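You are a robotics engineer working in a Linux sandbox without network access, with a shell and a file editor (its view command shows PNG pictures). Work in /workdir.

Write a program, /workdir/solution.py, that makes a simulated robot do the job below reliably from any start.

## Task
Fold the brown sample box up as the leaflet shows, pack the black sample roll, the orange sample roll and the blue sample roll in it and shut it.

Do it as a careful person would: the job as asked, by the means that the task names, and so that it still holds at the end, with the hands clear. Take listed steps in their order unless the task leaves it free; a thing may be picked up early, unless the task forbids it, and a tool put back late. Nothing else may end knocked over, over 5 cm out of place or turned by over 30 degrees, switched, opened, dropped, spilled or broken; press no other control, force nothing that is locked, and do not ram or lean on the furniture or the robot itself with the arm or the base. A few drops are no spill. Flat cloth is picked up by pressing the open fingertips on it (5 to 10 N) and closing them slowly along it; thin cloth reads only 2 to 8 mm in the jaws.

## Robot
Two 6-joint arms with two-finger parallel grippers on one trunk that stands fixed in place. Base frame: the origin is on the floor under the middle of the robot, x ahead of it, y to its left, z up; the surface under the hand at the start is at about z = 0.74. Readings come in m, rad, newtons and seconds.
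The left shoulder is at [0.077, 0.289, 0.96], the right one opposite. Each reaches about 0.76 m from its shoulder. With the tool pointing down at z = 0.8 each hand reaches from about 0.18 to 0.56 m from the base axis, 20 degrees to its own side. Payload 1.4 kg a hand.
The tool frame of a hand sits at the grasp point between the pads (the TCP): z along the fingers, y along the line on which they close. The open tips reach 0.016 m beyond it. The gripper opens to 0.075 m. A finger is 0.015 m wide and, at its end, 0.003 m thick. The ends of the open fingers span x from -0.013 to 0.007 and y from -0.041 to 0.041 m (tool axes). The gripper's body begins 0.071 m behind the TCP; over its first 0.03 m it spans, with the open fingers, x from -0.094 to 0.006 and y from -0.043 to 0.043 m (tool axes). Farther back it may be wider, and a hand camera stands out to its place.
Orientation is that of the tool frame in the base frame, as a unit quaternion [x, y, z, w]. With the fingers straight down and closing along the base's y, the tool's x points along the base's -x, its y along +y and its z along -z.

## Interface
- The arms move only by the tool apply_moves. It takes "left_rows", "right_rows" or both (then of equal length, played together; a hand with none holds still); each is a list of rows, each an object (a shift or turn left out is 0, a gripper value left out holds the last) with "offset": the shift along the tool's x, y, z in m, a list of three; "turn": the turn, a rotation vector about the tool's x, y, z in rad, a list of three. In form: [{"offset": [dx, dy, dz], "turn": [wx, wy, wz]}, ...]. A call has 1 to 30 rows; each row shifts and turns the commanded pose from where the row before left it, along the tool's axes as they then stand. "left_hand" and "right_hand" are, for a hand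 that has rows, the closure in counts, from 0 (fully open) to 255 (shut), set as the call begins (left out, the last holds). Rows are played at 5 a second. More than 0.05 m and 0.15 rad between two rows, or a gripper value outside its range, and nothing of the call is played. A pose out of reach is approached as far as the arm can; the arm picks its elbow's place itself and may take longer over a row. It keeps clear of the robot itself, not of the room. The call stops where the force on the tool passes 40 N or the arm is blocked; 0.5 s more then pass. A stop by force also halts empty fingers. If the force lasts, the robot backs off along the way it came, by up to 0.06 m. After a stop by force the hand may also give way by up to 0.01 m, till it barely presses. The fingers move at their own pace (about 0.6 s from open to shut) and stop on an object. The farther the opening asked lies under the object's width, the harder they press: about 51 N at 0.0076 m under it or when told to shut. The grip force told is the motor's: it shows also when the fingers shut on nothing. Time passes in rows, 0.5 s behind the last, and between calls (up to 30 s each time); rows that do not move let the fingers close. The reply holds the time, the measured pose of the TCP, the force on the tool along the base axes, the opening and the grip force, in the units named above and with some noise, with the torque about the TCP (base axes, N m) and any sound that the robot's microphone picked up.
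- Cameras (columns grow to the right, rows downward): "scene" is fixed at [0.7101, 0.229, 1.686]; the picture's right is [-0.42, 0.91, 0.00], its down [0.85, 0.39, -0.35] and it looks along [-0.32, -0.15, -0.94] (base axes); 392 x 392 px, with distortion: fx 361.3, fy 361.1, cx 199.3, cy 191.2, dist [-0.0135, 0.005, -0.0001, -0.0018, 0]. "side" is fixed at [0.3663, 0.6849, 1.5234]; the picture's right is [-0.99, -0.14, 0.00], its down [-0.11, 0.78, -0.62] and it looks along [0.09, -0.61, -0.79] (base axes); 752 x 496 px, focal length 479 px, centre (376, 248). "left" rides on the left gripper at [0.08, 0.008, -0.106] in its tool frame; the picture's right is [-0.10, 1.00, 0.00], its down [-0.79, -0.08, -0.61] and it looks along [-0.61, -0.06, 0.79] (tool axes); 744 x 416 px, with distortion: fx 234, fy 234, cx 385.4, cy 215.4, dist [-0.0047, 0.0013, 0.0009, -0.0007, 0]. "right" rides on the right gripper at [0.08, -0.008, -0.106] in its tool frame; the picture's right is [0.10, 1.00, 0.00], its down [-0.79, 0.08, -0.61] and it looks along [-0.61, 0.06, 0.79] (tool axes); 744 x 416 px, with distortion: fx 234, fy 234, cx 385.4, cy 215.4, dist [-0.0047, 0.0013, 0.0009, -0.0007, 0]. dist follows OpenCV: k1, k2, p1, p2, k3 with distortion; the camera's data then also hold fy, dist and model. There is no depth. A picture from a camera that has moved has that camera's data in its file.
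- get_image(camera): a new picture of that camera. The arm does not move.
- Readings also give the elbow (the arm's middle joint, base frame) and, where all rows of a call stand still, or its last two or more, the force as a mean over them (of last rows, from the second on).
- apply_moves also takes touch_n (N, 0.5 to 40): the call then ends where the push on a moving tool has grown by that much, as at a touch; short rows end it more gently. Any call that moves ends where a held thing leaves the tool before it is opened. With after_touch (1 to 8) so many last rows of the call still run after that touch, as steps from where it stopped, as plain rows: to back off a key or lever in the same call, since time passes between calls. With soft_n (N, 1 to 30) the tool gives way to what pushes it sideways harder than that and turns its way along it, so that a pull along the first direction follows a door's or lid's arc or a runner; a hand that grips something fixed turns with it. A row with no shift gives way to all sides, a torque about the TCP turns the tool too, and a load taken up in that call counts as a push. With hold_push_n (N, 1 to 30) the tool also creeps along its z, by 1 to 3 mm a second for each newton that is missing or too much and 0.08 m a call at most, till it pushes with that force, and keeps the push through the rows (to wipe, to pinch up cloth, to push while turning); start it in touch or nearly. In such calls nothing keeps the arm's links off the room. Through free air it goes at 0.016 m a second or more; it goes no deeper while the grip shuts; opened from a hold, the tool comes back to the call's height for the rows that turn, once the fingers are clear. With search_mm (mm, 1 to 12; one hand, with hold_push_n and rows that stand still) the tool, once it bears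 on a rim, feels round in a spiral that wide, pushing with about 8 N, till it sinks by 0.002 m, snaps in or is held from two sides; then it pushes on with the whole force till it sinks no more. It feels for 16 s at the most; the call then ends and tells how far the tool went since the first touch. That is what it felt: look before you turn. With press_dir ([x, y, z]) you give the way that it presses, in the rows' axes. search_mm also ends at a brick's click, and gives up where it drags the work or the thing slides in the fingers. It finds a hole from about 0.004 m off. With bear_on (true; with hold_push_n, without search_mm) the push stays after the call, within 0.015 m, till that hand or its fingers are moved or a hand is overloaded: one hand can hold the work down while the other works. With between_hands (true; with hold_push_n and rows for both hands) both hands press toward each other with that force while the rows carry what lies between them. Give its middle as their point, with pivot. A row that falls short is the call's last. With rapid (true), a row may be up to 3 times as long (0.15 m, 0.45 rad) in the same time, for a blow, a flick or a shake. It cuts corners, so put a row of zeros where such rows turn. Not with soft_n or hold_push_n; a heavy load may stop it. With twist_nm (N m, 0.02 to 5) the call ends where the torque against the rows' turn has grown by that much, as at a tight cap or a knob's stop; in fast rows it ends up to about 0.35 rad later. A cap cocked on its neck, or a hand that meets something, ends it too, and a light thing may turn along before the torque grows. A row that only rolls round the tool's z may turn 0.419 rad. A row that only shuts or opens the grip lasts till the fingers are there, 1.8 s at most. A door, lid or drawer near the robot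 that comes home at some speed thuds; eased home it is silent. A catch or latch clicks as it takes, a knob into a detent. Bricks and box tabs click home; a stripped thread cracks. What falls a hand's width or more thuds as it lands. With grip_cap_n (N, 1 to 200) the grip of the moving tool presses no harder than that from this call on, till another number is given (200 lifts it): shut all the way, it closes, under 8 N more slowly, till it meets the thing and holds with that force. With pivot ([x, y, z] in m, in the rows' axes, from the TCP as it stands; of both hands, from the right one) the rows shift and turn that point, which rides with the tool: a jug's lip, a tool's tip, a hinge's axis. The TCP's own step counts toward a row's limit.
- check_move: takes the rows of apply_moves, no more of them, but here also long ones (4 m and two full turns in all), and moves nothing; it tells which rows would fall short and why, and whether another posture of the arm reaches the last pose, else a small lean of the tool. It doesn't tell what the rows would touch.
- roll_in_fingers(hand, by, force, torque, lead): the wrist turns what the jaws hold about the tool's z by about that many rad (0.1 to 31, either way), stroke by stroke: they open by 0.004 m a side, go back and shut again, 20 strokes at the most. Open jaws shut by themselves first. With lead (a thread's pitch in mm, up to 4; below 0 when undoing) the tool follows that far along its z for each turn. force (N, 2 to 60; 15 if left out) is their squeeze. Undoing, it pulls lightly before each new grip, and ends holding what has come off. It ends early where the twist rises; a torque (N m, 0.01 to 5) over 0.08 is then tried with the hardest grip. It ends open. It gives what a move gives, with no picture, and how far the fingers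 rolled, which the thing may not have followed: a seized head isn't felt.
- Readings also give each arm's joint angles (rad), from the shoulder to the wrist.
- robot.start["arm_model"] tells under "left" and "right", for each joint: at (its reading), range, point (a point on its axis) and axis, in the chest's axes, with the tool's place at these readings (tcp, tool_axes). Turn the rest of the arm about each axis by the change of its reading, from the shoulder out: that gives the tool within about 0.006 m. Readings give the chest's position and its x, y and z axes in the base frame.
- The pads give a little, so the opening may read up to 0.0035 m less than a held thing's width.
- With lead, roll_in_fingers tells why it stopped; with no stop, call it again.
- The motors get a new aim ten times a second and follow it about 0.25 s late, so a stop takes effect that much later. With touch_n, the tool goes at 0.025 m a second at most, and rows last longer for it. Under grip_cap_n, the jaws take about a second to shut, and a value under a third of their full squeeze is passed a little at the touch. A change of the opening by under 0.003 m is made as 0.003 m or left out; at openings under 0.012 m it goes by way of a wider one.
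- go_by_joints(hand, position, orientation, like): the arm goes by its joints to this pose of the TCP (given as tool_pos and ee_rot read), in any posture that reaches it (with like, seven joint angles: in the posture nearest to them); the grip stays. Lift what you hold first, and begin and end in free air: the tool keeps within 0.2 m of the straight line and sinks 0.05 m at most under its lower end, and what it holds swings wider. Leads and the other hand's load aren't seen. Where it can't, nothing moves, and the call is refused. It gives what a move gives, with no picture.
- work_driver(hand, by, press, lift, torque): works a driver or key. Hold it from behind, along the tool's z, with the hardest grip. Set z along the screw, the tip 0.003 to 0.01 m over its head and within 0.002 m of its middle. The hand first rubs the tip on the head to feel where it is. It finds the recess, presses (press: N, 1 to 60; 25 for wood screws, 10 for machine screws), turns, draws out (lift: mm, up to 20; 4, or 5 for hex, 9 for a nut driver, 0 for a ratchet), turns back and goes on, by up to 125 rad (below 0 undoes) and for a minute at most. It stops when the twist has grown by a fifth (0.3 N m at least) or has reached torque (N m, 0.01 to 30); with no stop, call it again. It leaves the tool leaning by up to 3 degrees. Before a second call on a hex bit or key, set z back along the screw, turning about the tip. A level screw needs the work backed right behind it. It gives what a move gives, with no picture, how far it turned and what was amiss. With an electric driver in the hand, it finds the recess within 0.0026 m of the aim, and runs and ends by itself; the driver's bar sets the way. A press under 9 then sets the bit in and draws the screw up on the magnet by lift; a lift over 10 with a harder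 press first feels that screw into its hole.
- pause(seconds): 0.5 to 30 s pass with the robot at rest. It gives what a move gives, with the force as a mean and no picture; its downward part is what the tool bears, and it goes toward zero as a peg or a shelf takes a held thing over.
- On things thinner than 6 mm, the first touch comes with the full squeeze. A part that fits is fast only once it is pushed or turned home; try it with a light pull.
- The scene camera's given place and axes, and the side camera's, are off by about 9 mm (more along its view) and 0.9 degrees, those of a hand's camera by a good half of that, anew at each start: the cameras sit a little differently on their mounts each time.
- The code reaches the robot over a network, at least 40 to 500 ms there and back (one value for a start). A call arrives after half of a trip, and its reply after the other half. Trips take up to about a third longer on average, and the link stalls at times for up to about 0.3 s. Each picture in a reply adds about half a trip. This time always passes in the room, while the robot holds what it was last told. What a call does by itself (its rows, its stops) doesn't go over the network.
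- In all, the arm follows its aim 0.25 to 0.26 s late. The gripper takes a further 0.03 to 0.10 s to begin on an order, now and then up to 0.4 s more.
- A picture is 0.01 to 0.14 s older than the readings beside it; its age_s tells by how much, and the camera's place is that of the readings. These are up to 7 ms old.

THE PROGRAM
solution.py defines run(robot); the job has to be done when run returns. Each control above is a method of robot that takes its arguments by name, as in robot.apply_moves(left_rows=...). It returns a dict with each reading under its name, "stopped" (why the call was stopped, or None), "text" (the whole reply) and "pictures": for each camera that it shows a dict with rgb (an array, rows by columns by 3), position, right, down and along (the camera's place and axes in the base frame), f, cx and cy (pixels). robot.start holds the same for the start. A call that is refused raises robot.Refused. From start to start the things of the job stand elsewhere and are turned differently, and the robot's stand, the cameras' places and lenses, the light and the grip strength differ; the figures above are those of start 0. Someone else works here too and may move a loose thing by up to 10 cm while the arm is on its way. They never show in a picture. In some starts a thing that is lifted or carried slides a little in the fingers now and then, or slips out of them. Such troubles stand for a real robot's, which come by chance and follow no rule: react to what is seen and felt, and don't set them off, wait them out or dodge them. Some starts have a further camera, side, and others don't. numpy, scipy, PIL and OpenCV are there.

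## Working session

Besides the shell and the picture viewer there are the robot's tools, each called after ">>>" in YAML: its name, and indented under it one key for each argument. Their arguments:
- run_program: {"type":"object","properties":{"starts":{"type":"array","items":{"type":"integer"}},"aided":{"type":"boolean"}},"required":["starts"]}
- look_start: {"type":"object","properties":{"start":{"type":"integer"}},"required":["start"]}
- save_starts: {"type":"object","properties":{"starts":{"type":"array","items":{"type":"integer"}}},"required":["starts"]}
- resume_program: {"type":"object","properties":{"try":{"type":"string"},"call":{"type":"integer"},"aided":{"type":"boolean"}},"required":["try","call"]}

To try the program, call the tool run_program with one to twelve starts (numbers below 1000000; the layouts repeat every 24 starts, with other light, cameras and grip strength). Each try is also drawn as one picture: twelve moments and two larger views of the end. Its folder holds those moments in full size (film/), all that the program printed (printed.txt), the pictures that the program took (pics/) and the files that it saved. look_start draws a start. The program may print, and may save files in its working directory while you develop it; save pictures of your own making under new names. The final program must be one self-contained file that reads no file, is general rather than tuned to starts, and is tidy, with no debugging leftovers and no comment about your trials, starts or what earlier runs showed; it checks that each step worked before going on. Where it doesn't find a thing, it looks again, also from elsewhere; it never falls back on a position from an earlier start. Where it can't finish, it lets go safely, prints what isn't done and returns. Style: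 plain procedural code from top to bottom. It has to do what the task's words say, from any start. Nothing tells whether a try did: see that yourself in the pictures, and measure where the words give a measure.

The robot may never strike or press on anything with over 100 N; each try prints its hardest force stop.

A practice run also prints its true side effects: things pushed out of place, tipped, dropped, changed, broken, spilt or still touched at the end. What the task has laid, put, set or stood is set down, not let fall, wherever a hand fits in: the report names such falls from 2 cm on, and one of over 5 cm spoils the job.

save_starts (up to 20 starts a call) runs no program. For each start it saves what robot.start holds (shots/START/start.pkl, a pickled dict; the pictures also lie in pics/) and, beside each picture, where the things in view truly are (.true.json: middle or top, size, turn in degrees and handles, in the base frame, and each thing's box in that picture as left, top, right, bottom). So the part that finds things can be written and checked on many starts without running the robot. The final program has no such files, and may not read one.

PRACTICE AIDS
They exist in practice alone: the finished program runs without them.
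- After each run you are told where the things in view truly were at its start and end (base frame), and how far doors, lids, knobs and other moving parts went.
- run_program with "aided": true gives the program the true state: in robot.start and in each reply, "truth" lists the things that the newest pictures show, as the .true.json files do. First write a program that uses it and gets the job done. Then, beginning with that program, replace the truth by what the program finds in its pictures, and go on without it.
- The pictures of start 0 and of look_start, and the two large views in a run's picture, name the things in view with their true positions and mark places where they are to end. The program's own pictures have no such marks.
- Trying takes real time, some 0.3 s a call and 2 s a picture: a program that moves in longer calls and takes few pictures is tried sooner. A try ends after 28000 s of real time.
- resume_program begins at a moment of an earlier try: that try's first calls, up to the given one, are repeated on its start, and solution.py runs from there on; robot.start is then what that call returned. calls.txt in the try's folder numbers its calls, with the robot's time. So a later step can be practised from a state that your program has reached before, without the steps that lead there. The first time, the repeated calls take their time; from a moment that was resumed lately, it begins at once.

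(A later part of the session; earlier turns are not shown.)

```bash
cd /workdir && cat src/c_see.py
```

```text
# ------------------------------------------------------------------ pictures

MAT_TINT = np.array([-0.23, 0.16])
FINGER = np.array([(.006, 0, .016), (-.005, 0, .016), (.006, .0025, .016), (-.005, .0025, .016), (.007, .008, -.014),
                   (.008, .026, -.056), (.008, 0, -.056), (-.052, 0, -.032), (-.052, .012, -.032), (-.052, .026, -.056),
                   (-.052, 0, -.056)])
GRIPPER_BODY = np.array([(x, y, z) for x in (-.094, .008) for y in (-.045, .045) for z in (-.067, -.16)])


def ramp(values, zero, one):
    return np.clip((values - zero) / (one - zero), 0, 1)


def view_of(camera, shot=None):
    """A picture with its camera. Tint and light are told against the green mat's, as the camera first showed it."""
    shot = shot or now.robot.get_image(camera=camera)['pictures'][camera]
    colour = np.log(cv2.GaussianBlur(shot['rgb'].astype(np.float32), (0, 0), 0.8) + 2)
    tint, light = -np.diff(colour, axis=2), colour.mean(2)
    if camera not in now.cast:
        green = (tint[..., 0] < -0.1) & (tint[..., 1] > 0)
        now.cast[camera] = np.float32(np.median(tint[green], 0) - MAT_TINT), np.median(light[green])
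    tint, light = tint - now.cast[camera][0], light - now.cast[camera][1]
    red, yellow = tint[..., 0], tint[..., 1]
    card = ramp(red, 0.03, 0.11) * ramp(yellow, 0.13, 0.2) * ramp(red, 0.48, 0.38) * ramp(light, -2.2, -1.6)
    mat = ramp(red, -0.05, -0.12) * ramp(yellow, 0, 0.07) * ramp(light, -2.2, -1.6)
    grey = np.log(np.exp(light) + 0.15)
    grain = np.sqrt(cv2.cornerMinEigenVal(grey, 5).clip(0))
    return SimpleNamespace(
        pose=pose_of(shot['position'], np.c_[shot['right'], shot['down'], shot['along']]),
        focus=np.array([shot['f'], shot.get('fy', shot['f'])]), middle=np.array([shot['cx'], shot['cy']]),
        bend=np.array(shot.get('dist', np.zeros(5))), tint=tint, light=light, grey=grey, card=card, mat=mat,
        other=np.maximum(mat, (1 - card) * ramp(light, -0.5, -0.2)), clear=np.ones_like(light),
        grain=cv2.GaussianBlur(grain, (0, 0), 1))


def project(view, points):
    local = (points - view.pose[:3, 3]) @ view.pose[:3, :3]
    flat = local[..., :2] / np.maximum(local[..., 2:], 1e-3)
    square = np.minimum((flat ** 2).sum(-1, keepdims=True), 4)
    skew = view.bend[[3, 2]]
    flat = flat * (1 + view.bend[0] * square + view.bend[1] * square ** 2 + 2 * flat @ skew[:, None]) + square * skew
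    return flat * view.focus + view.middle


def sample(image, pixels):
    """The image's values at these pixels; 0 outside it."""
    rows = np.float32(np.clip(pixels, -9, 9999).reshape(-1, 2))
    rows = np.resize(rows, (len(rows) // 1000 + 1, 1000, 2))
    values = cv2.remap(image, rows, None, cv2.INTER_LINEAR).reshape(-1, *image.shape[2:])
    return values[:pixels.size // 2].reshape(pixels.shape[:-1] + image.shape[2:])


def blot(view, image, points, grow=0):
    """Set the image to 0 where a convex body is, given by its corners."""
    points = points[(points - view.pose[:3, 3]) @ view.pose[:3, 2] > 0.01]
    if len(points):
        outline = cv2.convexHull(np.int32(np.clip(project(view, points), -9999, 9999)))
        cv2.fillConvexPoly(image, outline, 0)
        cv2.polylines(image, [outline], True, 0, 2 * grow + 1)


def gripper_parts(pose, width):
    return [carried(pose, part) for part in (GRIPPER_BODY, FINGER + Y * width / 2, (FINGER + Y * width / 2) * [1, -1, 1])]


def holds_roll(hand):
    return 0.042 < opening(hand) < 0.056 and now.reply[hand + '_grasp_force'] > 5


def hide_arms(view, camera):
    """Mark where the picture shows the robot itself."""
    ball = Rotation.create_group('O').apply([0.95, 0.45, 0.2])
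    for hand in SIGN:
        for part in gripper_parts(reading(hand) @ shift(now.tips[hand]), opening(hand)):
            blot(view, view.clear, part, 3 if hand == camera else 8)
        if holds_roll(hand):
            blot(view, view.clear, carried(reading(hand), now.tips[hand] + 0.7 * TIP) + 0.033 * ball)
        if hand != camera:
            wrist, knuckle, _, elbow = posture(hand, reading(hand))[2][-4:]
            for link in ((wrist, knuckle), (knuckle, elbow), (elbow, arm_base(hand))):
                blot(view, view.clear, np.vstack([end + 0.055 * ball for end in link]))
    return view


def find_tips(hand, view):
    """How far the fingers lie, along the tool's axes, from where the camera's given place puts them."""
    marks = [((.006, .00255 + .181 * up, .016 - up), (0, .181, -1), Y) for up in np.arange(.002, .026, .0015)]
    marks += [((x, 0, .0159), X, -Y) for x in np.arange(-.0035, .0045, .001)]
    marks += [((-.0045 - up, 0, .016 - up), X + Z, -Y) for up in np.arange(.002, .014, .0015)]
    marks += [((.006, y, .016), Y, X + Z) for y in (.001, .0013, .0016)]
    points, along, out = np.array(marks).transpose(1, 0, 2)
    points, along, out = [np.vstack([each, each * [1, -1, 1]]) for each in (points + Y * opening(hand) / 2, along, out)]
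    tool = reading(hand)
    across = normals(view, *[carried(tool, points + 0.001 * way) for way in (0, along, out)])
    bright = np.exp(view.light) * (1 + np.linalg.norm(view.tint, axis=2))
    shifts = grid(*[np.arange(-0.015, 0.0151, 0.0012)] * 3)[:, None]
    pixels = project(view, carried(tool, points[::2] + shifts))
    contrast = np.log((sample(bright, pixels + 2 * across[::2]) + 0.05) / (sample(bright, pixels - 2 * across[::2]) + 0.05))
    tips = shifts[np.clip(contrast, -0.5, 0.5).mean(1).argmax(), 0]
    for reach in (4, 2.5, 2):
        pixels, steps = project(view, carried(tool, points + tips)), np.arange(-reach - 1, reach + 1.01, 0.25)
        line = sample(bright, pixels[:, None] + steps[:, None] * across[:, None])
        rise = line[:, 8:] - line[:, :-8]
        rise = np.maximum(rise - 0.6 * np.maximum(rise.max(1, keepdims=True), 0), 0) + 1e-9
        slopes = np.array([((project(view, carried(tool, points + tips + 1e-4 * way)) - pixels) * across).sum(1) / 1e-4
                           for way in np.eye(3)]).T
        tips = tips + robust_step(slopes, rise @ steps[4:-4] / rise.sum(1), 1, [0.4] * 4, np.ones(3), np.zeros(3))[0]
    return tips


def normals(view, points, along, out):
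    """Unit vectors in the picture that cross edges, which run from points to along, toward out."""
    pixels = project(view, points)
    across = (project(view, along) - pixels)[:, ::-1] * [1, -1]
    across *= np.sign(((project(view, out) - pixels) * across).sum(1, keepdims=True))
    return across / (np.linalg.norm(across, axis=1, keepdims=True) + 1e-9)


def robust_step(slopes, gaps, weights, scales, doubts, so_far):
    """Least squares that gives up on gaps much wider than the scales. The step, and the doubts that remain."""
    step = 0 * so_far
    for scale in scales:
        heeded = weights / (1 + ((gaps - slopes @ step) / scale) ** 2)
        spread = np.linalg.inv(slopes.T * heeded @ slopes + np.diag(doubts ** -2.0))
        step = spread @ (slopes.T @ (heeded * gaps) - so_far / doubts ** 2)
    return step, np.sqrt(np.diag(spread))


# ------------------------------------------------------------------ seeing the box

OUTLINE, FLUTES, STEP = range(3)


def edges_in(view, poses):
    """The edges that the camera should see of panels at these poses: outlines, fluted cuts, and steps from card to card."""
    into = inverse(poses)
    eyes = carried(into, view.pose[:3, 3])
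    to_eye = eyes[RIM_PANEL] - RIM
    cut_shown = (to_eye * RIM_OUT).sum(1) > 0
    face = Z * (np.sign(to_eye[:, 2]) * np.where(cut_shown, -CARD / 2, CARD / 2))[:, None]
    middle, edge, along, beside = [on_panels(poses, RIM_PANEL, RIM + way) for way in
                                   (0, face, face + 0.005 * RIM_ALONG, 1.8 * face + 0.0012 * RIM_OUT)]
    rays = carried(into, beside) - eyes[:, None]
    part = (CARD / 2 - eyes[:, None, 2]) / (rays[..., 2] + 1e-12)
    met = (part > 0) & (panel_at(eyes[:, None] + part[..., None] * rays) == np.arange(len(NAMES))[:, None])
    behind = (np.where(met, part, np.inf).min(0) - 1) * np.linalg.norm(to_eye, axis=1)
    across, pixels = normals(view, edge, along, beside), project(view, edge)
    lengths = np.linalg.norm(project(view, along) - pixels, axis=1)
    shown = (behind > 0.003) & (sample(view.clear, pixels) > 0.9) & (lengths > 0.4)
    fluted = FLUTED & cut_shown & (((pixels - project(view, middle)) * across).sum(1) > 0.9) & (lengths > 3)
    kinds, chosen = np.nonzero([shown & np.isinf(behind), shown & fluted, shown & ~fluted & (behind > 0.008) & (behind < 1)])
    points = np.where(kinds[:, None] == FLUTES, middle[chosen], edge[chosen])
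    pixels, across, lengths = project(view, points), across[chosen], lengths[chosen]
    between = pixels[:, None] - pixels
    aside, ahead = (between * across).sum(-1), np.abs((between * across[:, ::-1] * [1, -1]).sum(-1))
    crowd = (ramp(np.abs(aside), 4, 2) * ramp(ahead / lengths, 1, 0) * (kinds[:, None] == kinds)).sum(1)
    return SimpleNamespace(points=points, pixels=pixels, across=across, numbers=RIM_PANEL[chosen], kinds=kinds,
                           weights=np.minimum(lengths / 4, 1) / crowd * np.where(kinds == STEP, 0.6, 1))


def evidence(view, edges, steps):
    """At these steps across each edge: how much the picture bears it out, how sharply, and how much it says no."""
    def at(image, offset):
        return sample(image, edges.pixels[:, None] + (steps + offset)[:, None] * edges.across[:, None])

    inside, outside, grain = at(view.card, -2), at(view.card, 2), at(view.grain, 0)
    flutes = ramp(grain - np.minimum(at(view.grain, 8), at(view.grain, -8)), 0.004, 0.012) * np.maximum(inside, outside)
    change = np.abs(at(view.grey, 1) - at(view.grey, -1))
    step = ramp(change, 0.03, 0.1) * inside * outside
    like = np.choose(edges.kinds[:, None], [inside * at(view.other, 2), flutes, step]) * at(view.clear, 2)
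    sharp = np.choose(edges.kinds[:, None], [np.linalg.norm(at(view.tint, 0.8) - at(view.tint, -0.8), axis=-1), grain, change])
    known = np.maximum(at(view.card, 0), at(view.other, 0))
    unlike = np.choose(edges.kinds[:, None], [np.maximum(outside, at(view.other, -2)), known - flutes, 0.5 * (known - step)])
    return like, sharp, unlike.clip(0)


def fit_box(view, box, folds, doubts, reaches):
    """Draw the box's pose and folds to the edges in the picture, looking for them ever more closely."""
    spread = np.r_[[0.01] * 3, [0.05] * 3, np.radians([doubts[panel] for panel in NAMES[1:]])]
    folds, so_far, left = dict(folds), np.zeros(len(spread)), spread
    for reach in reaches:
        poses = box @ frames(folds)
        edges = edges_in(view, poses)
        steps = np.arange(-reach, reach + 0.1, 1 if reach > 6 else 0.5)
        like, sharp, _ = evidence(view, edges, steps)
        worth = np.where(like > 0.4, sharp * (1 - 0.4 * np.abs(steps) / reach), 0)
        found = (worth.max(1) > 0) & ((edges.kinds != STEP) | (reach < 5))
        if found.sum() < 12:
            break
        points, across = edges.points[found], edges.across[found]
        pull = np.stack([((project(view, points + 1e-5 * way) - edges.pixels[found]) * across).sum(1) / 1e-5
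                         for way in np.eye(3)], 1)
        creases, axes = on_panels(poses, slice(None), CREASES), np.einsum('kij,kj->ki', poses[:, :3, :3], AXES)
        turns = np.einsum('nki,ni->nk', np.cross(axes, points[:, None] - creases), pull) * CARRIES[edges.numbers[found]]
        slopes = np.c_[pull, np.cross(points - box[:3, 3], pull), turns[:, 1:]]
        weights = edges.weights[found] / (0.5 * reach + 0.5) ** 2
        step, left = robust_step(slopes, steps[worth[found].argmax(1)], weights, reach / np.array([1, 2, 4, 4]), spread, so_far)
        so_far += step
        box = pose_of(box[:3, 3] + step[:3], Rotation.from_rotvec(step[3:6]).as_matrix() @ box[:3, :3])
        folds.update({panel: folds[panel] + np.degrees(turn) for panel, turn in zip(NAMES[1:], step[6:])})
    return box, folds, dict(zip(NAMES[1:], np.degrees(left[6:])))


def agreement(view, poses):
    """How many points of panels at these poses the picture bears out, and how many it speaks against."""
    edges = edges_in(view, poses)
    like, _, unlike = evidence(view, edges, np.array([-0.7, 0.7]))
    faces = project(view, on_panels(poses, panel_at(FACE), FACE))
    return edges.weights @ like.max(1), 0.7 * edges.weights @ unlike.min(1) + sample(view.mat, faces) @ sample(view.clear, faces)


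def search_fold(view, box, folds, panel, doubt):
    """The angle of one crease that the picture bears out best, anywhere in its range."""
    angles = np.r_[folds[panel], np.arange(-35 if 'ear' in panel else -4, 125 if 'ear' in panel else 104, 2)]
    worth = [np.subtract(*agreement(view, box @ frames({**folds, panel: angle}))) for angle in angles]
    return angles[np.argmax(worth - np.minimum(((angles - folds[panel]) / doubt) ** 2 / 2, 6))]


def see_box(view, box, folds, doubts):
    """The box's pose and folds in a picture, the doubts that remain, and how well they agree with it (0 to 1)."""
    box, folds, _ = fit_box(view, box, folds, {panel: min(doubts[panel], 6) for panel in doubts}, (40, 25, 14, 8, 5))
    folds.update({panel: search_fold(view, box, folds, panel, doubts[panel]) for panel in doubts if doubts[panel] > 7})
    box, folds, doubts = fit_box(view, box, folds, doubts, (6, 4, 2.5, 2))
    fitting, against = agreement(view, box @ frames(folds))
    return box, folds, doubts, fitting / (fitting + against + 10)


def likely_places(view, places):
    """The few of these places at which the box would cover most card in the picture, and little else."""
    poses, numbers = frames(now.folds), panel_at(FACE[::5])
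    points, facing = on_panels(poses, numbers, FACE[::5]), poses[numbers, :3, 2]
    cover = (view.card - view.other) * view.clear
    worth = []
    for boxes in np.array_split(lying_at(places), len(places) // 2000 + 1):
        rays = points - carried(inverse(boxes), view.pose[:3, 3])[:, None]
        areas = np.abs((rays * facing).sum(-1)) / np.linalg.norm(rays, axis=-1) ** 3
        worth.extend((sample(cover, project(view, carried(boxes, points))) * areas).sum(1))
    worth, best = np.array(worth), []
    for _ in range(3):
        best.append(places[worth.argmax()])
        worth[distance(places, best[-1]) < 0.06] = -np.inf
    return best


def find_box(view, places):
    """The box wherever it lies among these places, as see_box tells it."""
    firm = {panel: min(doubt, 6) for panel, doubt in now.doubts.items()}
    box = max([see_box(view, lying_at(place), now.folds, firm) for place in likely_places(view, places)],
              key=lambda sight: sight[-1])[0]
    return see_box(view, box, now.folds, now.doubts)


# ------------------------------------------------------------------ seeing the rolls

ROLLS = ('black', 'orange', 'blue')
ROLL_RADIUS, ROLL_HEIGHT = 0.026, 0.025
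CIRCLE = np.array([heading(angle) for angle in range(0, 360, 15)])


def colour_of(view, roll):
    red, yellow = view.tint[..., 0], view.tint[..., 1]
    black = ramp(view.light, -0.3, -0.5) * ramp(np.hypot(red, yellow), 0.2, 0.12)
    return {'black': black, 'orange': ramp(red, 0.32, 0.42), 'blue': ramp(yellow, -0.15, -0.27) * ramp(red, 0, -0.08)}[roll] * view.clear


def find_roll(view, roll, spots):
    """Which of these spots the roll stands on, and how much it looks like that (0 to 1)."""
    def around(image, radius):
        return sample(image, project(view, spots[:, None] + radius * CIRCLE[::2] + ROLL_HEIGHT * Z))

    colour = colour_of(view, roll)
    alone = np.sort(around(view.clear - colour, 0.036), 1)[:, -7:].mean(1)
    core = around(ramp(view.tint[..., 0], 0.03, 0.1), 0.008).mean(1)
    worth = around(colour, 0.019).mean(1) * alone * (0.3 + 0.7 * core)
    return spots[worth.argmax()], worth.max()


def fit_roll(view, roll, spot):
    """The roll's foot, in height too, from its outline in a close picture."""
    colour = colour_of(view, roll)
    for reach, gap in ((0.016, 4), (0.005, 1.5)):
        rims = np.vstack([ROLL_RADIUS * CIRCLE, ROLL_RADIUS * CIRCLE + ROLL_HEIGHT * Z])
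        rims = rims[cv2.convexHull(np.float32(project(view, spot + rims)), returnPoints=False)[:, 0]]
        across = normals(view, spot + rims, spot + rims + 0.01 * np.cross(Z, rims), spot + 1.1 * (rims - 0.0125 * Z) + 0.0125 * Z)
        spots = spot + grid(*[np.linspace(-reach, reach, 13)] * 3)
        pixels = project(view, spots[:, None] + rims)
        worth = sum(sample(colour, pixels - each * across) - sample(colour, pixels + each * across) for each in (gap, gap / 3))
        spot = spots[worth.sum(1).argmax()]
    return spot
```

```bash
cd /workdir && cat src/d_look.py
```

```text
# ------------------------------------------------------------------ going through free air

def travel(hand, goal, height=0.83):
    """Up, over by the joints, by the way that leaves most room, and down."""
    start = now.command[hand]
    others = arm_balls(OTHER[hand], reading(OTHER[hand]))
    card = carried(now.box, surface(now.folds)[::2])

    def raised(pose, to):
        poses = np.array([shift(Z * rise) @ pose for rise in np.linspace(0, max(to - pose[2, 3], 0), 8)])
        return poses[max(np.cumprod(ease(hand, poses) > min(0.1, ease(hand, pose) - 0.01)).sum() - 1, 0)]

    def by_joints(a, b):
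        a, b = posture(hand, a)[0], posture(hand, b)[0]
        return [tool_pose(hand, each) for each in np.linspace(a, b, int(np.abs(b - a).max() / 0.12) + 2)]

    def worth(way):
        way = np.array([start, *way, goal])
        gaps = clearance(np.concatenate([way, [blend(a, b, 0.5) for a, b in zip(way, way[1:])]]), opening(hand), card)
        lowest = carried(way[1:-1], TIP)[:, 2].min()
        return (min(ease(hand, way[1:-1], others).min(), 0.4, (lowest - height + 0.06) / 0.05)
                - 10 * (0.03 - gaps).clip(0).sum() - 0.003 * len(way))

    ways = []
    for rise in (0, 0.05, 0.11, 0.17):
        first, last = raised(start, height + rise), raised(goal, height + rise)
        ways.append(by_joints(first, last))
        for aside in (0.15, 0.3, 0.42):
            hub = posture(hand, shift(0.34, aside * SIGN[hand], max(0.92, height + rise)) @ downward(0))[0]
            hub[5] = (posture(hand, first)[0][5] + posture(hand, last)[0][5]) / 2
            ways.append(by_joints(first, tool_pose(hand, hub)) + by_joints(tool_pose(hand, hub), last))
    move(hand, *max(ways, key=worth), goal, step=0.045)
    if np.linalg.norm(reading(hand)[:3, 3] - goal[:3, 3]) > 0.03:
        raise Stuck(f'the {hand} hand did not get where it was sent')


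def park(hand):
    aside = shift(0.28, 0.38 * SIGN[hand], 0.95) @ downward(0)
    if not np.allclose(now.command[hand], aside):
        travel(hand, aside, 0.88)


# ------------------------------------------------------------------ keeping track of the box

ANYWHERE = grid(np.arange(0.25, 0.7, 0.015), np.arange(-0.25, 0.45, 0.015), np.arange(-180, 180, 6))
NEAR_BY = grid(np.arange(-0.12, 0.121, 0.01), np.arange(-0.12, 0.121, 0.01), np.arange(-30, 31, 5))
CAMERAS = ('scene', 'left', 'right')


def picture(camera):
    view = view_of(camera)
    if camera == 'scene':
        view.pose = now.scene_fix @ view.pose
    return hide_arms(view, camera)


def levelled(seen, about):
    """The place of a box that a hand saw aslant, since the hand leans otherwise than it is read."""
    return place_of(spin(np.cross(seen[:3, 2], Z), np.degrees(1), about) @ seen)


def expect(doubt, folds):
    """Note what a move should have made of these folds, and by how many degrees that may be wrong."""
    now.folds.update(folds)
    now.doubts.update(dict.fromkeys(folds, doubt))


def look(hand, afresh=False):
    """Bring the box's pose and folds up to date by this hand's camera. False if the picture does not show them."""
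    now.view = picture(hand)
    sights = [see_box(now.view, now.seen[hand], now.folds, now.doubts)]
    if afresh and sights[0][-1] < 0.7:
        sights.append(find_box(now.view, place_of(now.box) + NEAR_BY / 2))
    seen, folds, doubts, agrees = max(sights, key=lambda sight: sight[-1])
    tool = reading(hand)[:3, 3]
    if agrees < 0.5 or np.linalg.norm(carried(seen @ inverse(now.seen[hand]), tool) - tool) > (0.05 if afresh else 0.025):
        return False
    now.seen[hand], now.folds = seen, folds
    now.doubts = {panel: min(now.doubts[panel], max(doubts[panel], 2)) for panel in doubts}
    if now.box[2, 2] > 0.99:
        now.box = lying_at(levelled(seen, tool))
    return True


def see_again(hand):
    if not look(hand, afresh=True):
        raise Stuck('the box is not where it should be')


def best_match(view, box, *choices):
    """Of these sets of folds, take on the one that the picture bears out best. Gives its number."""
    sights = [see_box(view, box, {**now.folds, **folds}, {**now.doubts, **dict.fromkeys(folds, 3)}) for folds in choices]
    best = int(np.argmax([sight[-1] for sight in sights]))
    expect(8, {panel: sights[best][1][panel] for panel in choices[best]})
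    return best


def survey():
    """With both hands aside, find the box: near its last place, or else anywhere, by any camera."""
    for hand in SIGN:
        park(hand)
    for camera, places in [('scene', place_of(now.box) + NEAR_BY), *[(camera, ANYWHERE) for camera in CAMERAS]]:
        box, folds, _, agrees = find_box(picture(camera), places)
        if agrees > 0.55:
            now.box = lying_at(place_of(box))
            now.folds.update({panel: folds[panel] for panel in folds if now.doubts[panel] > 7})
            return
    raise Stuck('no camera shows the box')


def depth_in(region):
    return CELL * (ndimage.distance_transform_edt(region) - ndimage.distance_transform_edt(~region))


def align(views):
    """Set the cameras right: the box lies at the mean of the places that they give it. Gives the views that show it."""
    sights = [(view, find_box(view, place_of(now.box) + NEAR_BY / 3)) for view in views]
    sights = [(view, sight[0]) for view, sight in sights if sight[-1] > 0.6]
    if not sights:
        raise Stuck('no camera shows the box clearly')
    places = [place_of(seen) if view.pose[2, 3] > 1.3 else levelled(seen, view.pose[:3, 3]) for view, seen in sights]
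    now.scene_fix = shift(*(np.mean(places, 0) - place_of(now.box))[:2], 0)
    now.box = now.scene_fix @ now.box
    for view, seen in sights:
        view.pose = now.box @ inverse(seen) @ view.pose
    return [view for view, _ in sights]


def chart_table(views):
    """Chart how far each spot lies inside the table's edge, and from whatever stands on it but the box and the rolls."""
    bare = np.any([sample(view.mat * view.clear, project(view, CELLS)).reshape(MAP_SHAPE) > 0.5 for view in views], 0)
    patches = ndimage.label(ndimage.binary_opening(bare, iterations=2))[0]
    if not patches.any():
        raise Stuck('no camera shows the table')
    bare = patches == np.bincount(patches[patches > 0]).argmax()
    table = np.zeros(MAP_SHAPE, np.uint8)
    cv2.fillConvexPoly(table, cv2.convexHull(cv2.findNonZero(np.uint8(bare))), 1)
    now.inside = depth_in(table > 0)
    blank = (panel_at(carried(inverse(now.box), CELLS)) < 255).reshape(MAP_SHAPE)
    hidden = np.roll(np.maximum.accumulate(table), 20, 0) * (np.arange(MAP_SHAPE[0])[:, None] >= 20) * ~bare * ~blank > 0
    standing = ndimage.binary_opening(hidden, iterations=8)
    now.apart = depth_in(~ndimage.binary_dilation(standing, np.ones((3, 3)), 3, hidden))


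# ------------------------------------------------------------------ where to work

PLACE_RANGES = np.arange(0.315, 0.53, 0.0125), np.arange(-0.045, 0.29, 0.025), np.arange(-40, 56, 5)
PLACES = grid(*PLACE_RANGES)


def room(boxes):
    """How well the box lies at these poses: firmly on the table, and clear of other things."""
    card = carried(boxes, np.vstack([corners(now.folds), surface(now.folds)[:len(RIM):8]]))
    margins = [(apart(card).min(-1) - 0.005) / 0.02, (on_map(now.inside, carried(boxes, 0.06 * Y)) - 0.025) / 0.03]
    margins += [(np.linalg.norm(card - spot, axis=-1).min(-1) - ROLL_RADIUS - 0.01) / 0.02 for spot in now.rolls.values()]
    return np.min(margins, 0)


def rate(hand, boxes, ways, near=None):
    """For each box pose and each way (a row of tool poses in the box's frame), the ease of its hardest pose."""
    return ease(hand, boxes[..., None, None, :, :] @ ways, near).min(-1)


def rank(ways):
    """The first ways are preferred; a repeated attempt shuffles that."""
    return np.linspace(0, 0.12, len(ways)) + 0.1 * min(now.attempt, 1) * np.sin(now.attempt * np.arange(len(ways)) ** 2 + 1)


def best_way(hand, ways, near=None):
    suits = np.minimum(rate(hand, now.box, ways, near), 0.6) - rank(ways)
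    return int(suits.argmax()), suits.max()


def other_arm(hand):
    return arm_balls(OTHER[hand], reading(OTHER[hand]))


def meets(boxes, hand, ways, beside=None):
    """How well box poses meet a need: a hand, its ways (best first), and maybe the other hand's pose meanwhile."""
    near = None if beside is None else arm_balls(OTHER[hand], boxes[..., None, None, :, :] @ beside)
    return (rate(hand, boxes, ways, near) - np.linspace(0, 0.12, len(ways))).max(-1)


def rate_places(*needs):
    """How well each of PLACES, and those around it, meet all the needs."""
    worth = np.minimum(room(lying_at(PLACES)), 0.6)
    for need in needs:
        worth[worth > 0] = np.minimum(worth[worth > 0], meets(lying_at(PLACES[worth > 0]), *need))
    around = ndimage.grey_erosion(worth.reshape([len(each) for each in PLACE_RANGES]),
                                  footprint=ndimage.generate_binary_structure(3, 1))
    return np.where(worth > 0, (worth + around.ravel().clip(0)) / 2, worth)


def detour(places):
    """What it costs to bring the box to these places, and from there back to the middle between the arms."""
    return 0.5 * distance(places, place_of(now.box)) + 0.3 * distance(places, (0.41, 0.07, 5))


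def better_place(*needs):
    """A place that meets the needs, or None if the box may stay where it is."""
    here = min(room(now.box), *[meets(now.box, *need) for need in needs])
    if here < 0.25:
        worth = rate_places(*needs)
        if here < min(0.6 * worth.max(), worth.max()):
            return PLACES[(worth - detour(PLACES)).argmax()]
    return None


# ------------------------------------------------------------------ moving about the box

def command_for(hand, tool, box=None):
    """The pose to ask for, so that the fingers stand at this pose in the box as the hand's own camera saw it."""
    return (now.seen[hand] if box is None else box) @ tool @ shift(-now.tips[hand])


def pushing(hand, tool, force):
    return loaded(hand, command_for(hand, tool), now.seen[hand][:3, :3] @ force)


def in_box(hand):
    return inverse(now.seen[hand]) @ reading(hand) @ shift(now.tips[hand])


def tip_in_box(hand):
    return carried(in_box(hand), TIP)


def approach(hand, tool, width, height=0.83):
    if abs(opening(hand) - width) > 0.002:
        set_jaws(hand, width, rows=1)
    now.seen[hand] = now.box
    travel(hand, command_for(hand, tool), height)
    see_again(hand)


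def withdraw(hand, rise=0.06):
    move(hand, reading(hand), shift(Z * rise) @ reading(hand))


def overlook(hand, panels, yaws=(0, 30, -30)):
    """Look at these panels from above, with no trust in the angles that they were believed to have."""
    spot = 0.6 * corners(now.folds, panels).mean(0)
    height = max(corners(now.folds)[:, 2].max() + 0.035, 0.125) - spot[2]
    ways = np.array([[tip_at(spot, downward(yaw, pitch)) @ shift(-height / cos(pitch) * Z)]
                     for pitch in (0, 15, 30) for yaw in yaws])
    if now.hold is None:
        park(OTHER[hand])
    expect(12, {panel: now.folds[panel] for panel in panels if panel in now.folds})
    approach(hand, ways[best_way(hand, ways, other_arm(hand))[0], 0], 0.075)


def stand(hand, panels, low, high=180):
    """Whether these folds all lie between two angles; if not, they get a second look from elsewhere."""
    slack = 2 * max(now.attempt - 1, 0)
    for yaws in ((0, 30, -30), (-60, 60, -40, 40)):
        overlook(hand, panels, yaws)
        if all(low - slack <= now.folds[panel] <= high + slack for panel in panels):
            return True
    return False
```

```bash
cd /workdir && cat src/e_fold.py
```

```text
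# ------------------------------------------------------------------ sliding the blank

SIDES = ('right side', 'left side')
BACK_EARS, FRONT_EARS = ('left back ear', 'right back ear'), ('left front ear', 'right front ear')


def drag_to(hand, goal):
    """Press on a side wall and its ear, which are small enough to turn on the table, and slide toward goal."""
    push, parts = 11, np.linspace(0, 1, 7)
    flattest = min(now.folds[side] for side in SIDES)
    spots = [(0.101 * su, 0.08 * sv, CARD) for su, side in zip((-1, 1), SIDES[::-1]) for sv in (-1, 1)
             if now.folds[side] < flattest + 10]
    tools = np.array([tip_at(spot, downward(yaw, pitch)) for pitch in (0, 15, -15, 28, -28) for yaw in (0, 180)
                      for spot in spots])
    start = place_of(now.box)
    boxes = lying_at(start + np.outer(parts, goal - start))
    suits = np.minimum.accumulate(rate(hand, boxes, np.stack([shift(Z * z) @ tools for z in (-0.012, 0.05)], 1)))
    reached = (suits > 0.25).sum(0)
    worth = reached + np.minimum(suits[reached - 1, np.arange(len(tools))], 0.6) - 6 * rank(tools)
    tool, count = tools[worth.argmax()], reached[worth.argmax()]
    if count < 2:
        raise Stuck('the blank lies where I cannot slide it')
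    approach(hand, shift(Z * 0.05) @ tool, 0.055)
    move(hand, command_for(hand, shift(Z * 0.01) @ tool))
    look(hand)
    move(hand, pushing(hand, tool, -push * Z), step=0.01)
    boxes = boxes[:count] @ inverse(boxes[0]) @ now.seen[hand]
    spot = carried(boxes @ tool, TIP)
    ahead = 0.3 * (spot[-1] - spot[0]) / np.linalg.norm(spot[-1] - spot[0])
    move(hand, *[loaded(hand, command_for(hand, tool, box), push * (ahead - Z)) for box in boxes[1:]],
         step=0.015, turn_step=0.07)
    for _ in range(4):
        aim, read = command_for(hand, tool, boxes[-1]), reading(hand)
        short, turn = (carried(aim, TIP) - carried(read, TIP)) * [1, 1, 0], np.degrees(turn_between(read, aim)[2])
        if np.linalg.norm(short) < 0.005 and abs(turn) < 2:
            break
        move(hand, shift(short) @ spin(Z, turn, carried(now.command[hand], TIP)) @ now.command[hand], step=0.015)
    now.box, now.seen[hand] = lying_at(place_of(boxes[-1])), boxes[-1]
    withdraw(hand, 0.07)
    see_again(hand)


def drag_for(*needs):
    for _ in range(5):
        place = better_place(*needs)
        if place is None:
            break
        park('right')
        drag_to('left', place)


# ------------------------------------------------------------------ holding the card down

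def hold_ways(u, v, headings):
    """Ways to stand the shut fingers on a spot of the card, leaning out toward one of the headings."""
    tools = np.array([tip_at((u, v, CARD), leaning(yaw, toward, lean))
                      for toward in headings for lean in (20, 30, 10) for yaw in range(0, 360, 30)])
    return np.stack([shift(Z * z) @ tools for z in (0, 0.06, -0.015)], 1)


def clear_of(ways, gaps, enough):
    """The ways whose gap is wide enough, or else those that come nearest to it."""
    return ways[gaps >= min(enough, gaps.max() - 0.001)]


def floor_holds(v):
    ways = hold_ways(0, v, 90 * np.sign(v) + np.array([0, 30, -30]))
    return clear_of(ways, clearance(ways[:, 0], 0, surface(now.folds, BACK_EARS + FRONT_EARS)), 0.005)


def hold_down(hand, ways, work, force):
    """Press the card on the table, clear of the poses at which the other hand will work."""
    tool, above, _ = ways[best_way(hand, ways, arm_balls(OTHER[hand], now.box @ work).reshape(-1, 4))[0]]
    park(OTHER[hand])
    approach(hand, above, 0)
    settle(hand, command_for(hand, shift(0.012 * Z) @ tool))
    move(hand, pushing(hand, tool, force * Z), pushing(hand, tool, force), step=0.012)


# ------------------------------------------------------------------ holding card by its faces

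BACK = shift(-0.045 * Z)
OVERBENT, SLACK = 148, 15


def grips_on(spot, headings):
    """Tool poses in the flat blank, with the fingertips at a spot and the card between the pads."""
    return np.array([tip_at((*spot, CARD / 2), pose_of((0, 0, 0), np.c_[np.cross(up, heading(h)), up, heading(h)]))
                     for h in headings for up in (Z, -Z)])


def grip_held(hand, panel):
    held = inverse(frame(panel, now.folds)) @ in_box(hand)
    return grips_on(carried(held, TIP)[:2], [np.degrees(np.arctan2(held[1, 2], held[0, 2]))])[int(held[2, 1] < 0)]


def rest_after(panel, angle):
    """Where a crease springs back to when it has been bent to this angle."""
    return np.clip(now.folds[panel], 0.61 * angle - 2, 1.39 * angle + 9)


def turning(panel, grips, first, last):
    """For each grip: backed off, at the panel, turning it from first to last, back to its rest, and backed off."""
    rest = rest_after(panel, last)
    angles = (*np.linspace(first, last, 6), (last + rest) / 2, rest)
    tools = np.array([frame(panel, {**now.folds, panel: angle}) for angle in angles]) @ grips[:, None]
    entry = tools[:, :1].copy()
    entry[..., :3, 3] += carried(frame(panel, now.folds) @ grips[:, None], TIP) - carried(entry, TIP)
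    return np.concatenate([entry @ BACK, entry, tools, tools[:, -1:] @ BACK], 1)


def take(hand, panel, tool, width=0.03):
    """Bring the open jaws over a panel, following it if it is seen elsewhere, and shut them on it."""
    grip = inverse(frame(panel, now.folds)) @ tool
    approach(hand, tool @ BACK, width)
    settle(hand, command_for(hand, frame(panel, now.folds) @ grip @ shift(-0.03 * Z)))
    look(hand)
    correct(hand, command_for(hand, frame(panel, now.folds) @ grip), 6)
    shut_on_card(hand)


def shut_on_card(hand):
    set_jaws(hand, 0, 60, 4)
    if opening(hand) < 0.001:
        raise Stuck('the fingers shut on nothing')


def let_go(hand, tool, width=0.025):
    set_jaws(hand, width)
    move(hand, command_for(hand, tool @ BACK))
    look(hand)


def overbend(hand, way, seconds, most, bent=None):
    """Lead a held panel along its way, keep it a while at the farthest, and bring it back to its rest."""
    move(hand, *[command_for(hand, tool) for tool in way[2:-3]])
    if bent:
        expect(6, bent)
        look(hand)
    correct(hand, command_for(hand, way[-4]), most)
    wait(seconds)
    move(hand, *[command_for(hand, tool) for tool in way[-3:-1]])


def carry_for(hand, tool, *needs):
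    """With the box held at this tool pose, bring it to the best place for what comes next."""
    start = place_of(now.box)
    worth = rate_places(*needs)
    places = PLACES[worth > 0]
    boxes = lying_at(start + np.array([0.33, 0.67, 1])[:, None, None] * (places - start))
    holdable = rate(hand, boxes, np.array([[tool, tool @ BACK]]))[..., 0].min(0)
    worth = np.minimum(worth[worth > 0], 2 * holdable) - detour(places)
    if len(places) and holdable[worth.argmax()] > 0:
        held = inverse(now.box) @ command_for(hand, tool)
        boxes = boxes[:, worth.argmax()]
        move(hand, *(shift(0.003 * Z) @ boxes @ held), boxes[-1] @ held, step=0.02, turn_step=0.1)
        now.box, now.seen[hand] = boxes[-1], boxes[-1] @ inverse(now.box) @ now.seen[hand]


def wall_grips(slants):
    """Grips on the standing side walls, with room for the fingers beside ears that are folded in."""
    tools = np.array([frame(side, {side: np.clip(now.folds[side], 72, 90)}) @ grip
                      for slant, v in slants for su, side in zip((1, -1), SIDES)
                      if now.folds[side] > min(max(now.folds[each] for each in SIDES) - 1, 50)
                      for grip in grips_on((0.099 * su, v), [90 + 90 * su + su * slant])])
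    ears = surface(now.folds, ['lid', *[ear for ear in BACK_EARS + FRONT_EARS if now.folds[ear] > 40]])
    return clear_of(tools, clearance(tools @ shift(0.008 * Z), 0.03, ears), 0.004)


def side_at(tool):
    return SIDES[int(tool[0, 3] < 0)]


def move_box_for(*needs):
    """Take the box by a side wall and set it where it suits the needs."""
    for _ in range(3):
        place = better_place(*needs)
        if place is None:
            break
        tools = wall_grips([(slant, v) for slant in (0, 20, -20) for v in (0.03, -0.03)])
        ways, boxes = np.stack([tools, tools @ BACK], 1), lying_at(np.linspace(place_of(now.box), place, 5))
        worth = {hand: np.minimum.accumulate(rate(hand, boxes, ways)).clip(0, 0.5).sum(0) - rank(ways) for hand in SIGN}
        hand = max(SIGN, key=lambda hand: worth[hand].max())
        tool = tools[worth[hand].argmax()]
        park(OTHER[hand])
        take(hand, side_at(tool), tool)
        carry_for(hand, tool, *needs)
        let_go(hand, tool, 0.03)


# ------------------------------------------------------------------ the side walls

WIDE = 0.034
SIDES_SQUARE = 82, 93
HEAVES = [(lean, yaw, pitch) for lean in (20, 12) for yaw, pitch in ((-90, 12), (-90, 0), (-90, 24), (90, -12), (90, -24))]
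NUDGE, HEAVE = np.array([0, 4, 10, 16, 22, 28]), np.array([3.5, 8, 15, 25, 35, 45, 55, 64])


def heaved(angle):
    """The blank, turned up about the crease of its left side wall."""
    return inverse(frame('left side', {'left side': angle}))


def edge_pad(angle, yaw, lean, pitch, up=0.0):
    """Open jaws, leant out over the right side wall; the outer pad meets its cut edge, so far up from the tip."""
    spot = carried(heaved(angle), (0.1198, 0.02, 0.0005))
    return tip_at(spot, spin(Y, lean) @ downward(yaw, pitch), TIP - up * Z - Y * sin(yaw) * WIDE / 2)


def heave_ways():
    """Above the edge; pressing on it while the blank is nudged up; under it while the blank is heaved up."""
    return np.array([[shift(0.012, 0, 0.05) @ edge_pad(0, yaw, lean, pitch),
                      *[edge_pad(angle, yaw, 12 - 0.3 * angle, pitch) for angle in NUDGE],
                      *[edge_pad(angle, yaw, lean, pitch, np.interp(angle, (4, 50), (0.012, 0.017))) for angle in HEAVE]]
                     for lean, yaw, pitch in HEAVES])


def clamp_ways():
    ways = hold_ways(-0.094, -0.03, (-135, -110, -160))
    lifted = np.vstack([carried(heaved(angle), surface({}, ['floor', 'front wall', 'inner wall'])) for angle in (35, 70)])
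    return clear_of(ways, clearance(ways[:, 0], 0, lifted), 0.004)


def nudge_blank(above, tools):
    """Friction on the cut edge lifts the blank far enough for the crease to keep it a little off the table."""
    approach('left', above, WIDE, 0.8)
    settle('left', command_for('left', shift(0.01, 0, 0.008) @ tools[0]))
    look('left')
    move('left', *[pushing('left', tools[0], force) for force in (-4 * Z, -7 * X - 3 * Z)], step=0.012)
    up = [pushing('left', tool, heaved(angle)[:3, :3] @ (Z - 7 * X)) for tool, angle in zip(tools, NUDGE)]
    move('left', *up, step=0.025)
    move('left', *up[:1:-1], command_for('left', shift(0.02 * X) @ tools[2]), step=0.02)


def heave_blank():
    """Clamp the left side wall and heave the blank up by its other edge, which ends between the left fingers."""
    ways = heave_ways()
    drag_for(('left', ways[:, ::2]), ('right', clamp_ways()))
    index = best_way('left', ways)[0]
    above, nudges, heaves = np.split(ways[index], [1, 1 + len(NUDGE)])
    hold_down('right', clamp_ways(), ways[index], -20 * Z + 3 * X)
    expect(5, {'left side': 0})
    nudge_blank(above[0], nudges)
    move('left', command_for('left', shift(0.02, 0, 0.006) @ heaves[0]))
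    move('left', pushing('left', shift(0.016 * X) @ heaves[0], -2 * Z), step=0.012)
    for tool, angle in zip(heaves, HEAVE):
        push = heaved(angle)[:3, :3] @ (Z - np.interp(angle, (15, 55), (4, 0)) * X)
        move('left', pushing('left', tool, push), step=0.015)
    shut_on_card('left')
    _, yaw, pitch = HEAVES[index]
    grip = grips_on((0.103, 0.02), [180 - pitch * sin(yaw)])[int(yaw < 0)]
    lower = [command_for('left', heaved(angle) @ frame('right side', {'right side': fold}) @ grip)
             for angle, fold in ((68, 8), (40, 38), (20, 60), (0, 82))]
    move('left', lower[0])
    wait(15)
    move('left', lower[1])
    move('right', reading('right'), command_for('right', shift(-0.01, -0.03, 0.06) @ in_box('right')))
    park('right')
    move('left', *lower[2:])
    expect(10, {'left side': 35, 'right side': 80})
    see_again('left')


def side_grips(side):
    su = np.sign(PANELS[side][1][0])
    return np.vstack([grips_on((0.102 * su, v), [90 + 90 * su + slant])
                      for slant in (0, 15, -15, 30, -30) for v in (0, -0.04)])


def side_takes(side):
    return turning(side, side_grips(side), min(now.folds[side] + SLACK, 90), 90)[:, [0, 1, 4, 7]]


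def fold_held_side(side, last):
    """Bend a side wall far past square, or back if it leans in; the table keeps the floor from following."""
    way = turning(side, grip_held('left', side)[None], 90, last)[0]
    carry_for('left', way[2], ('left', way[None, 2:]))
    overbend('left', shift(-0.002 * Z) @ way, 20 if last > 90 else 0.5, 4)
    expect(5, {side: 88})
    expect(12, {ear: -18 for ear in BACK_EARS + FRONT_EARS if PANELS[ear][0] == side})
    other_is_up = min(now.folds[each] for each in SIDES) > 70
    carry_for('left', way[-2], *(ear_needs('left', BACK_EARS) if other_is_up else
                                 [('left', side_takes(min(SIDES, key=now.folds.get)))]))
    let_go('left', way[-2])


def fold_side(side):
    last = 58 if now.folds[side] > 90 else OVERBENT + 2 * now.attempt
    move_box_for(('left', side_takes(side)))
    takes, turns = side_takes(side), turning(side, side_grips(side), 90, last)[:, [2, 5, 7]]
    suits = np.minimum(rate('left', now.box, takes), 0.4) - rank(takes)
    for i in np.argsort(-suits)[:6]:
        suits[i] += 1 + min(rate_places(('left', turns[i:i + 1])).max(), 0.4)
    park('right')
    take('left', side, takes[suits.argmax(), 1])
    move('left', *[command_for('left', tool) for tool in takes[suits.argmax(), 2:]])
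    expect(6, {side: 88})
    see_again('left')
    fold_held_side(side, last)


def fold_sides():
    crooked = [side for side in SIDES if not SIDES_SQUARE[0] <= now.folds[side] <= SIDES_SQUARE[1]]
    if now.folds['right side'] < 35:
        heave_blank()
        fold_held_side('right side', OVERBENT)
        crooked = ['left side']
    for side in crooked:
        fold_side(side)


# ------------------------------------------------------------------ the ears

def ear_ways(ear, first, last):
    su, sv = np.sign(PANELS[ear][1])
    grips = grips_on((0.099 * su, 0.113 * sv), 90 + 90 * su + su * sv * np.array([12, 0, 24, -10]))
    ways = turning(ear, grips, first, last)
    return clear_of(ways, clearance(ways[:, -4], CARD, surface(now.folds, [PANELS[ear][0]])), 0.002)


def ear_needs(hand, ears):
    return [*[(hand, ear_ways(ear, -8, OVERBENT)[:, [2, 4, 6, 7]]) for ear in ears],
            (OTHER[hand], floor_holds(-0.108 * SIGN[hand]))]


def best_ear_way(hand, ear, aim, near=None):
    """The best way to turn an ear, and how far it leads: to the aim, or as far as the wrist can in one go."""
    for last in (aim, 125, 100, 75):
        ways = ear_ways(ear, now.folds[ear] + SLACK, last)
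        index, suits = best_way(hand, ways, near)
        if suits > 0.05:
            break
    return ways[index], last


def fold_ears(hand, ears, aim, enough):
    """One hand presses the floor on the table; the other takes each ear from above and turns it far in."""
    ears = [ear for ear in ears if now.folds[ear] < enough]
    if not ears:
        return
    aim += 2 * now.attempt
    move_box_for(*ear_needs(hand, ears))
    work = np.vstack([best_ear_way(hand, ear, aim)[0] for ear in ears])
    hold_down(OTHER[hand], floor_holds(-0.108 * SIGN[hand]), work, -18 * Z)
    for ear in ears:
        for _ in range(2):
            way, last = best_ear_way(hand, ear, aim, other_arm(hand))
            rest = rest_after(ear, last)
            take(hand, ear, way[1])
            overbend(hand, way, 15 if last == aim else 0.5, 8, {ear: last})
            expect(8, {ear: rest})
            let_go(hand, way[-2])
            if last == aim:
                break
    withdraw(hand, 0.02)
    park(hand)
    withdraw(OTHER[hand])
```

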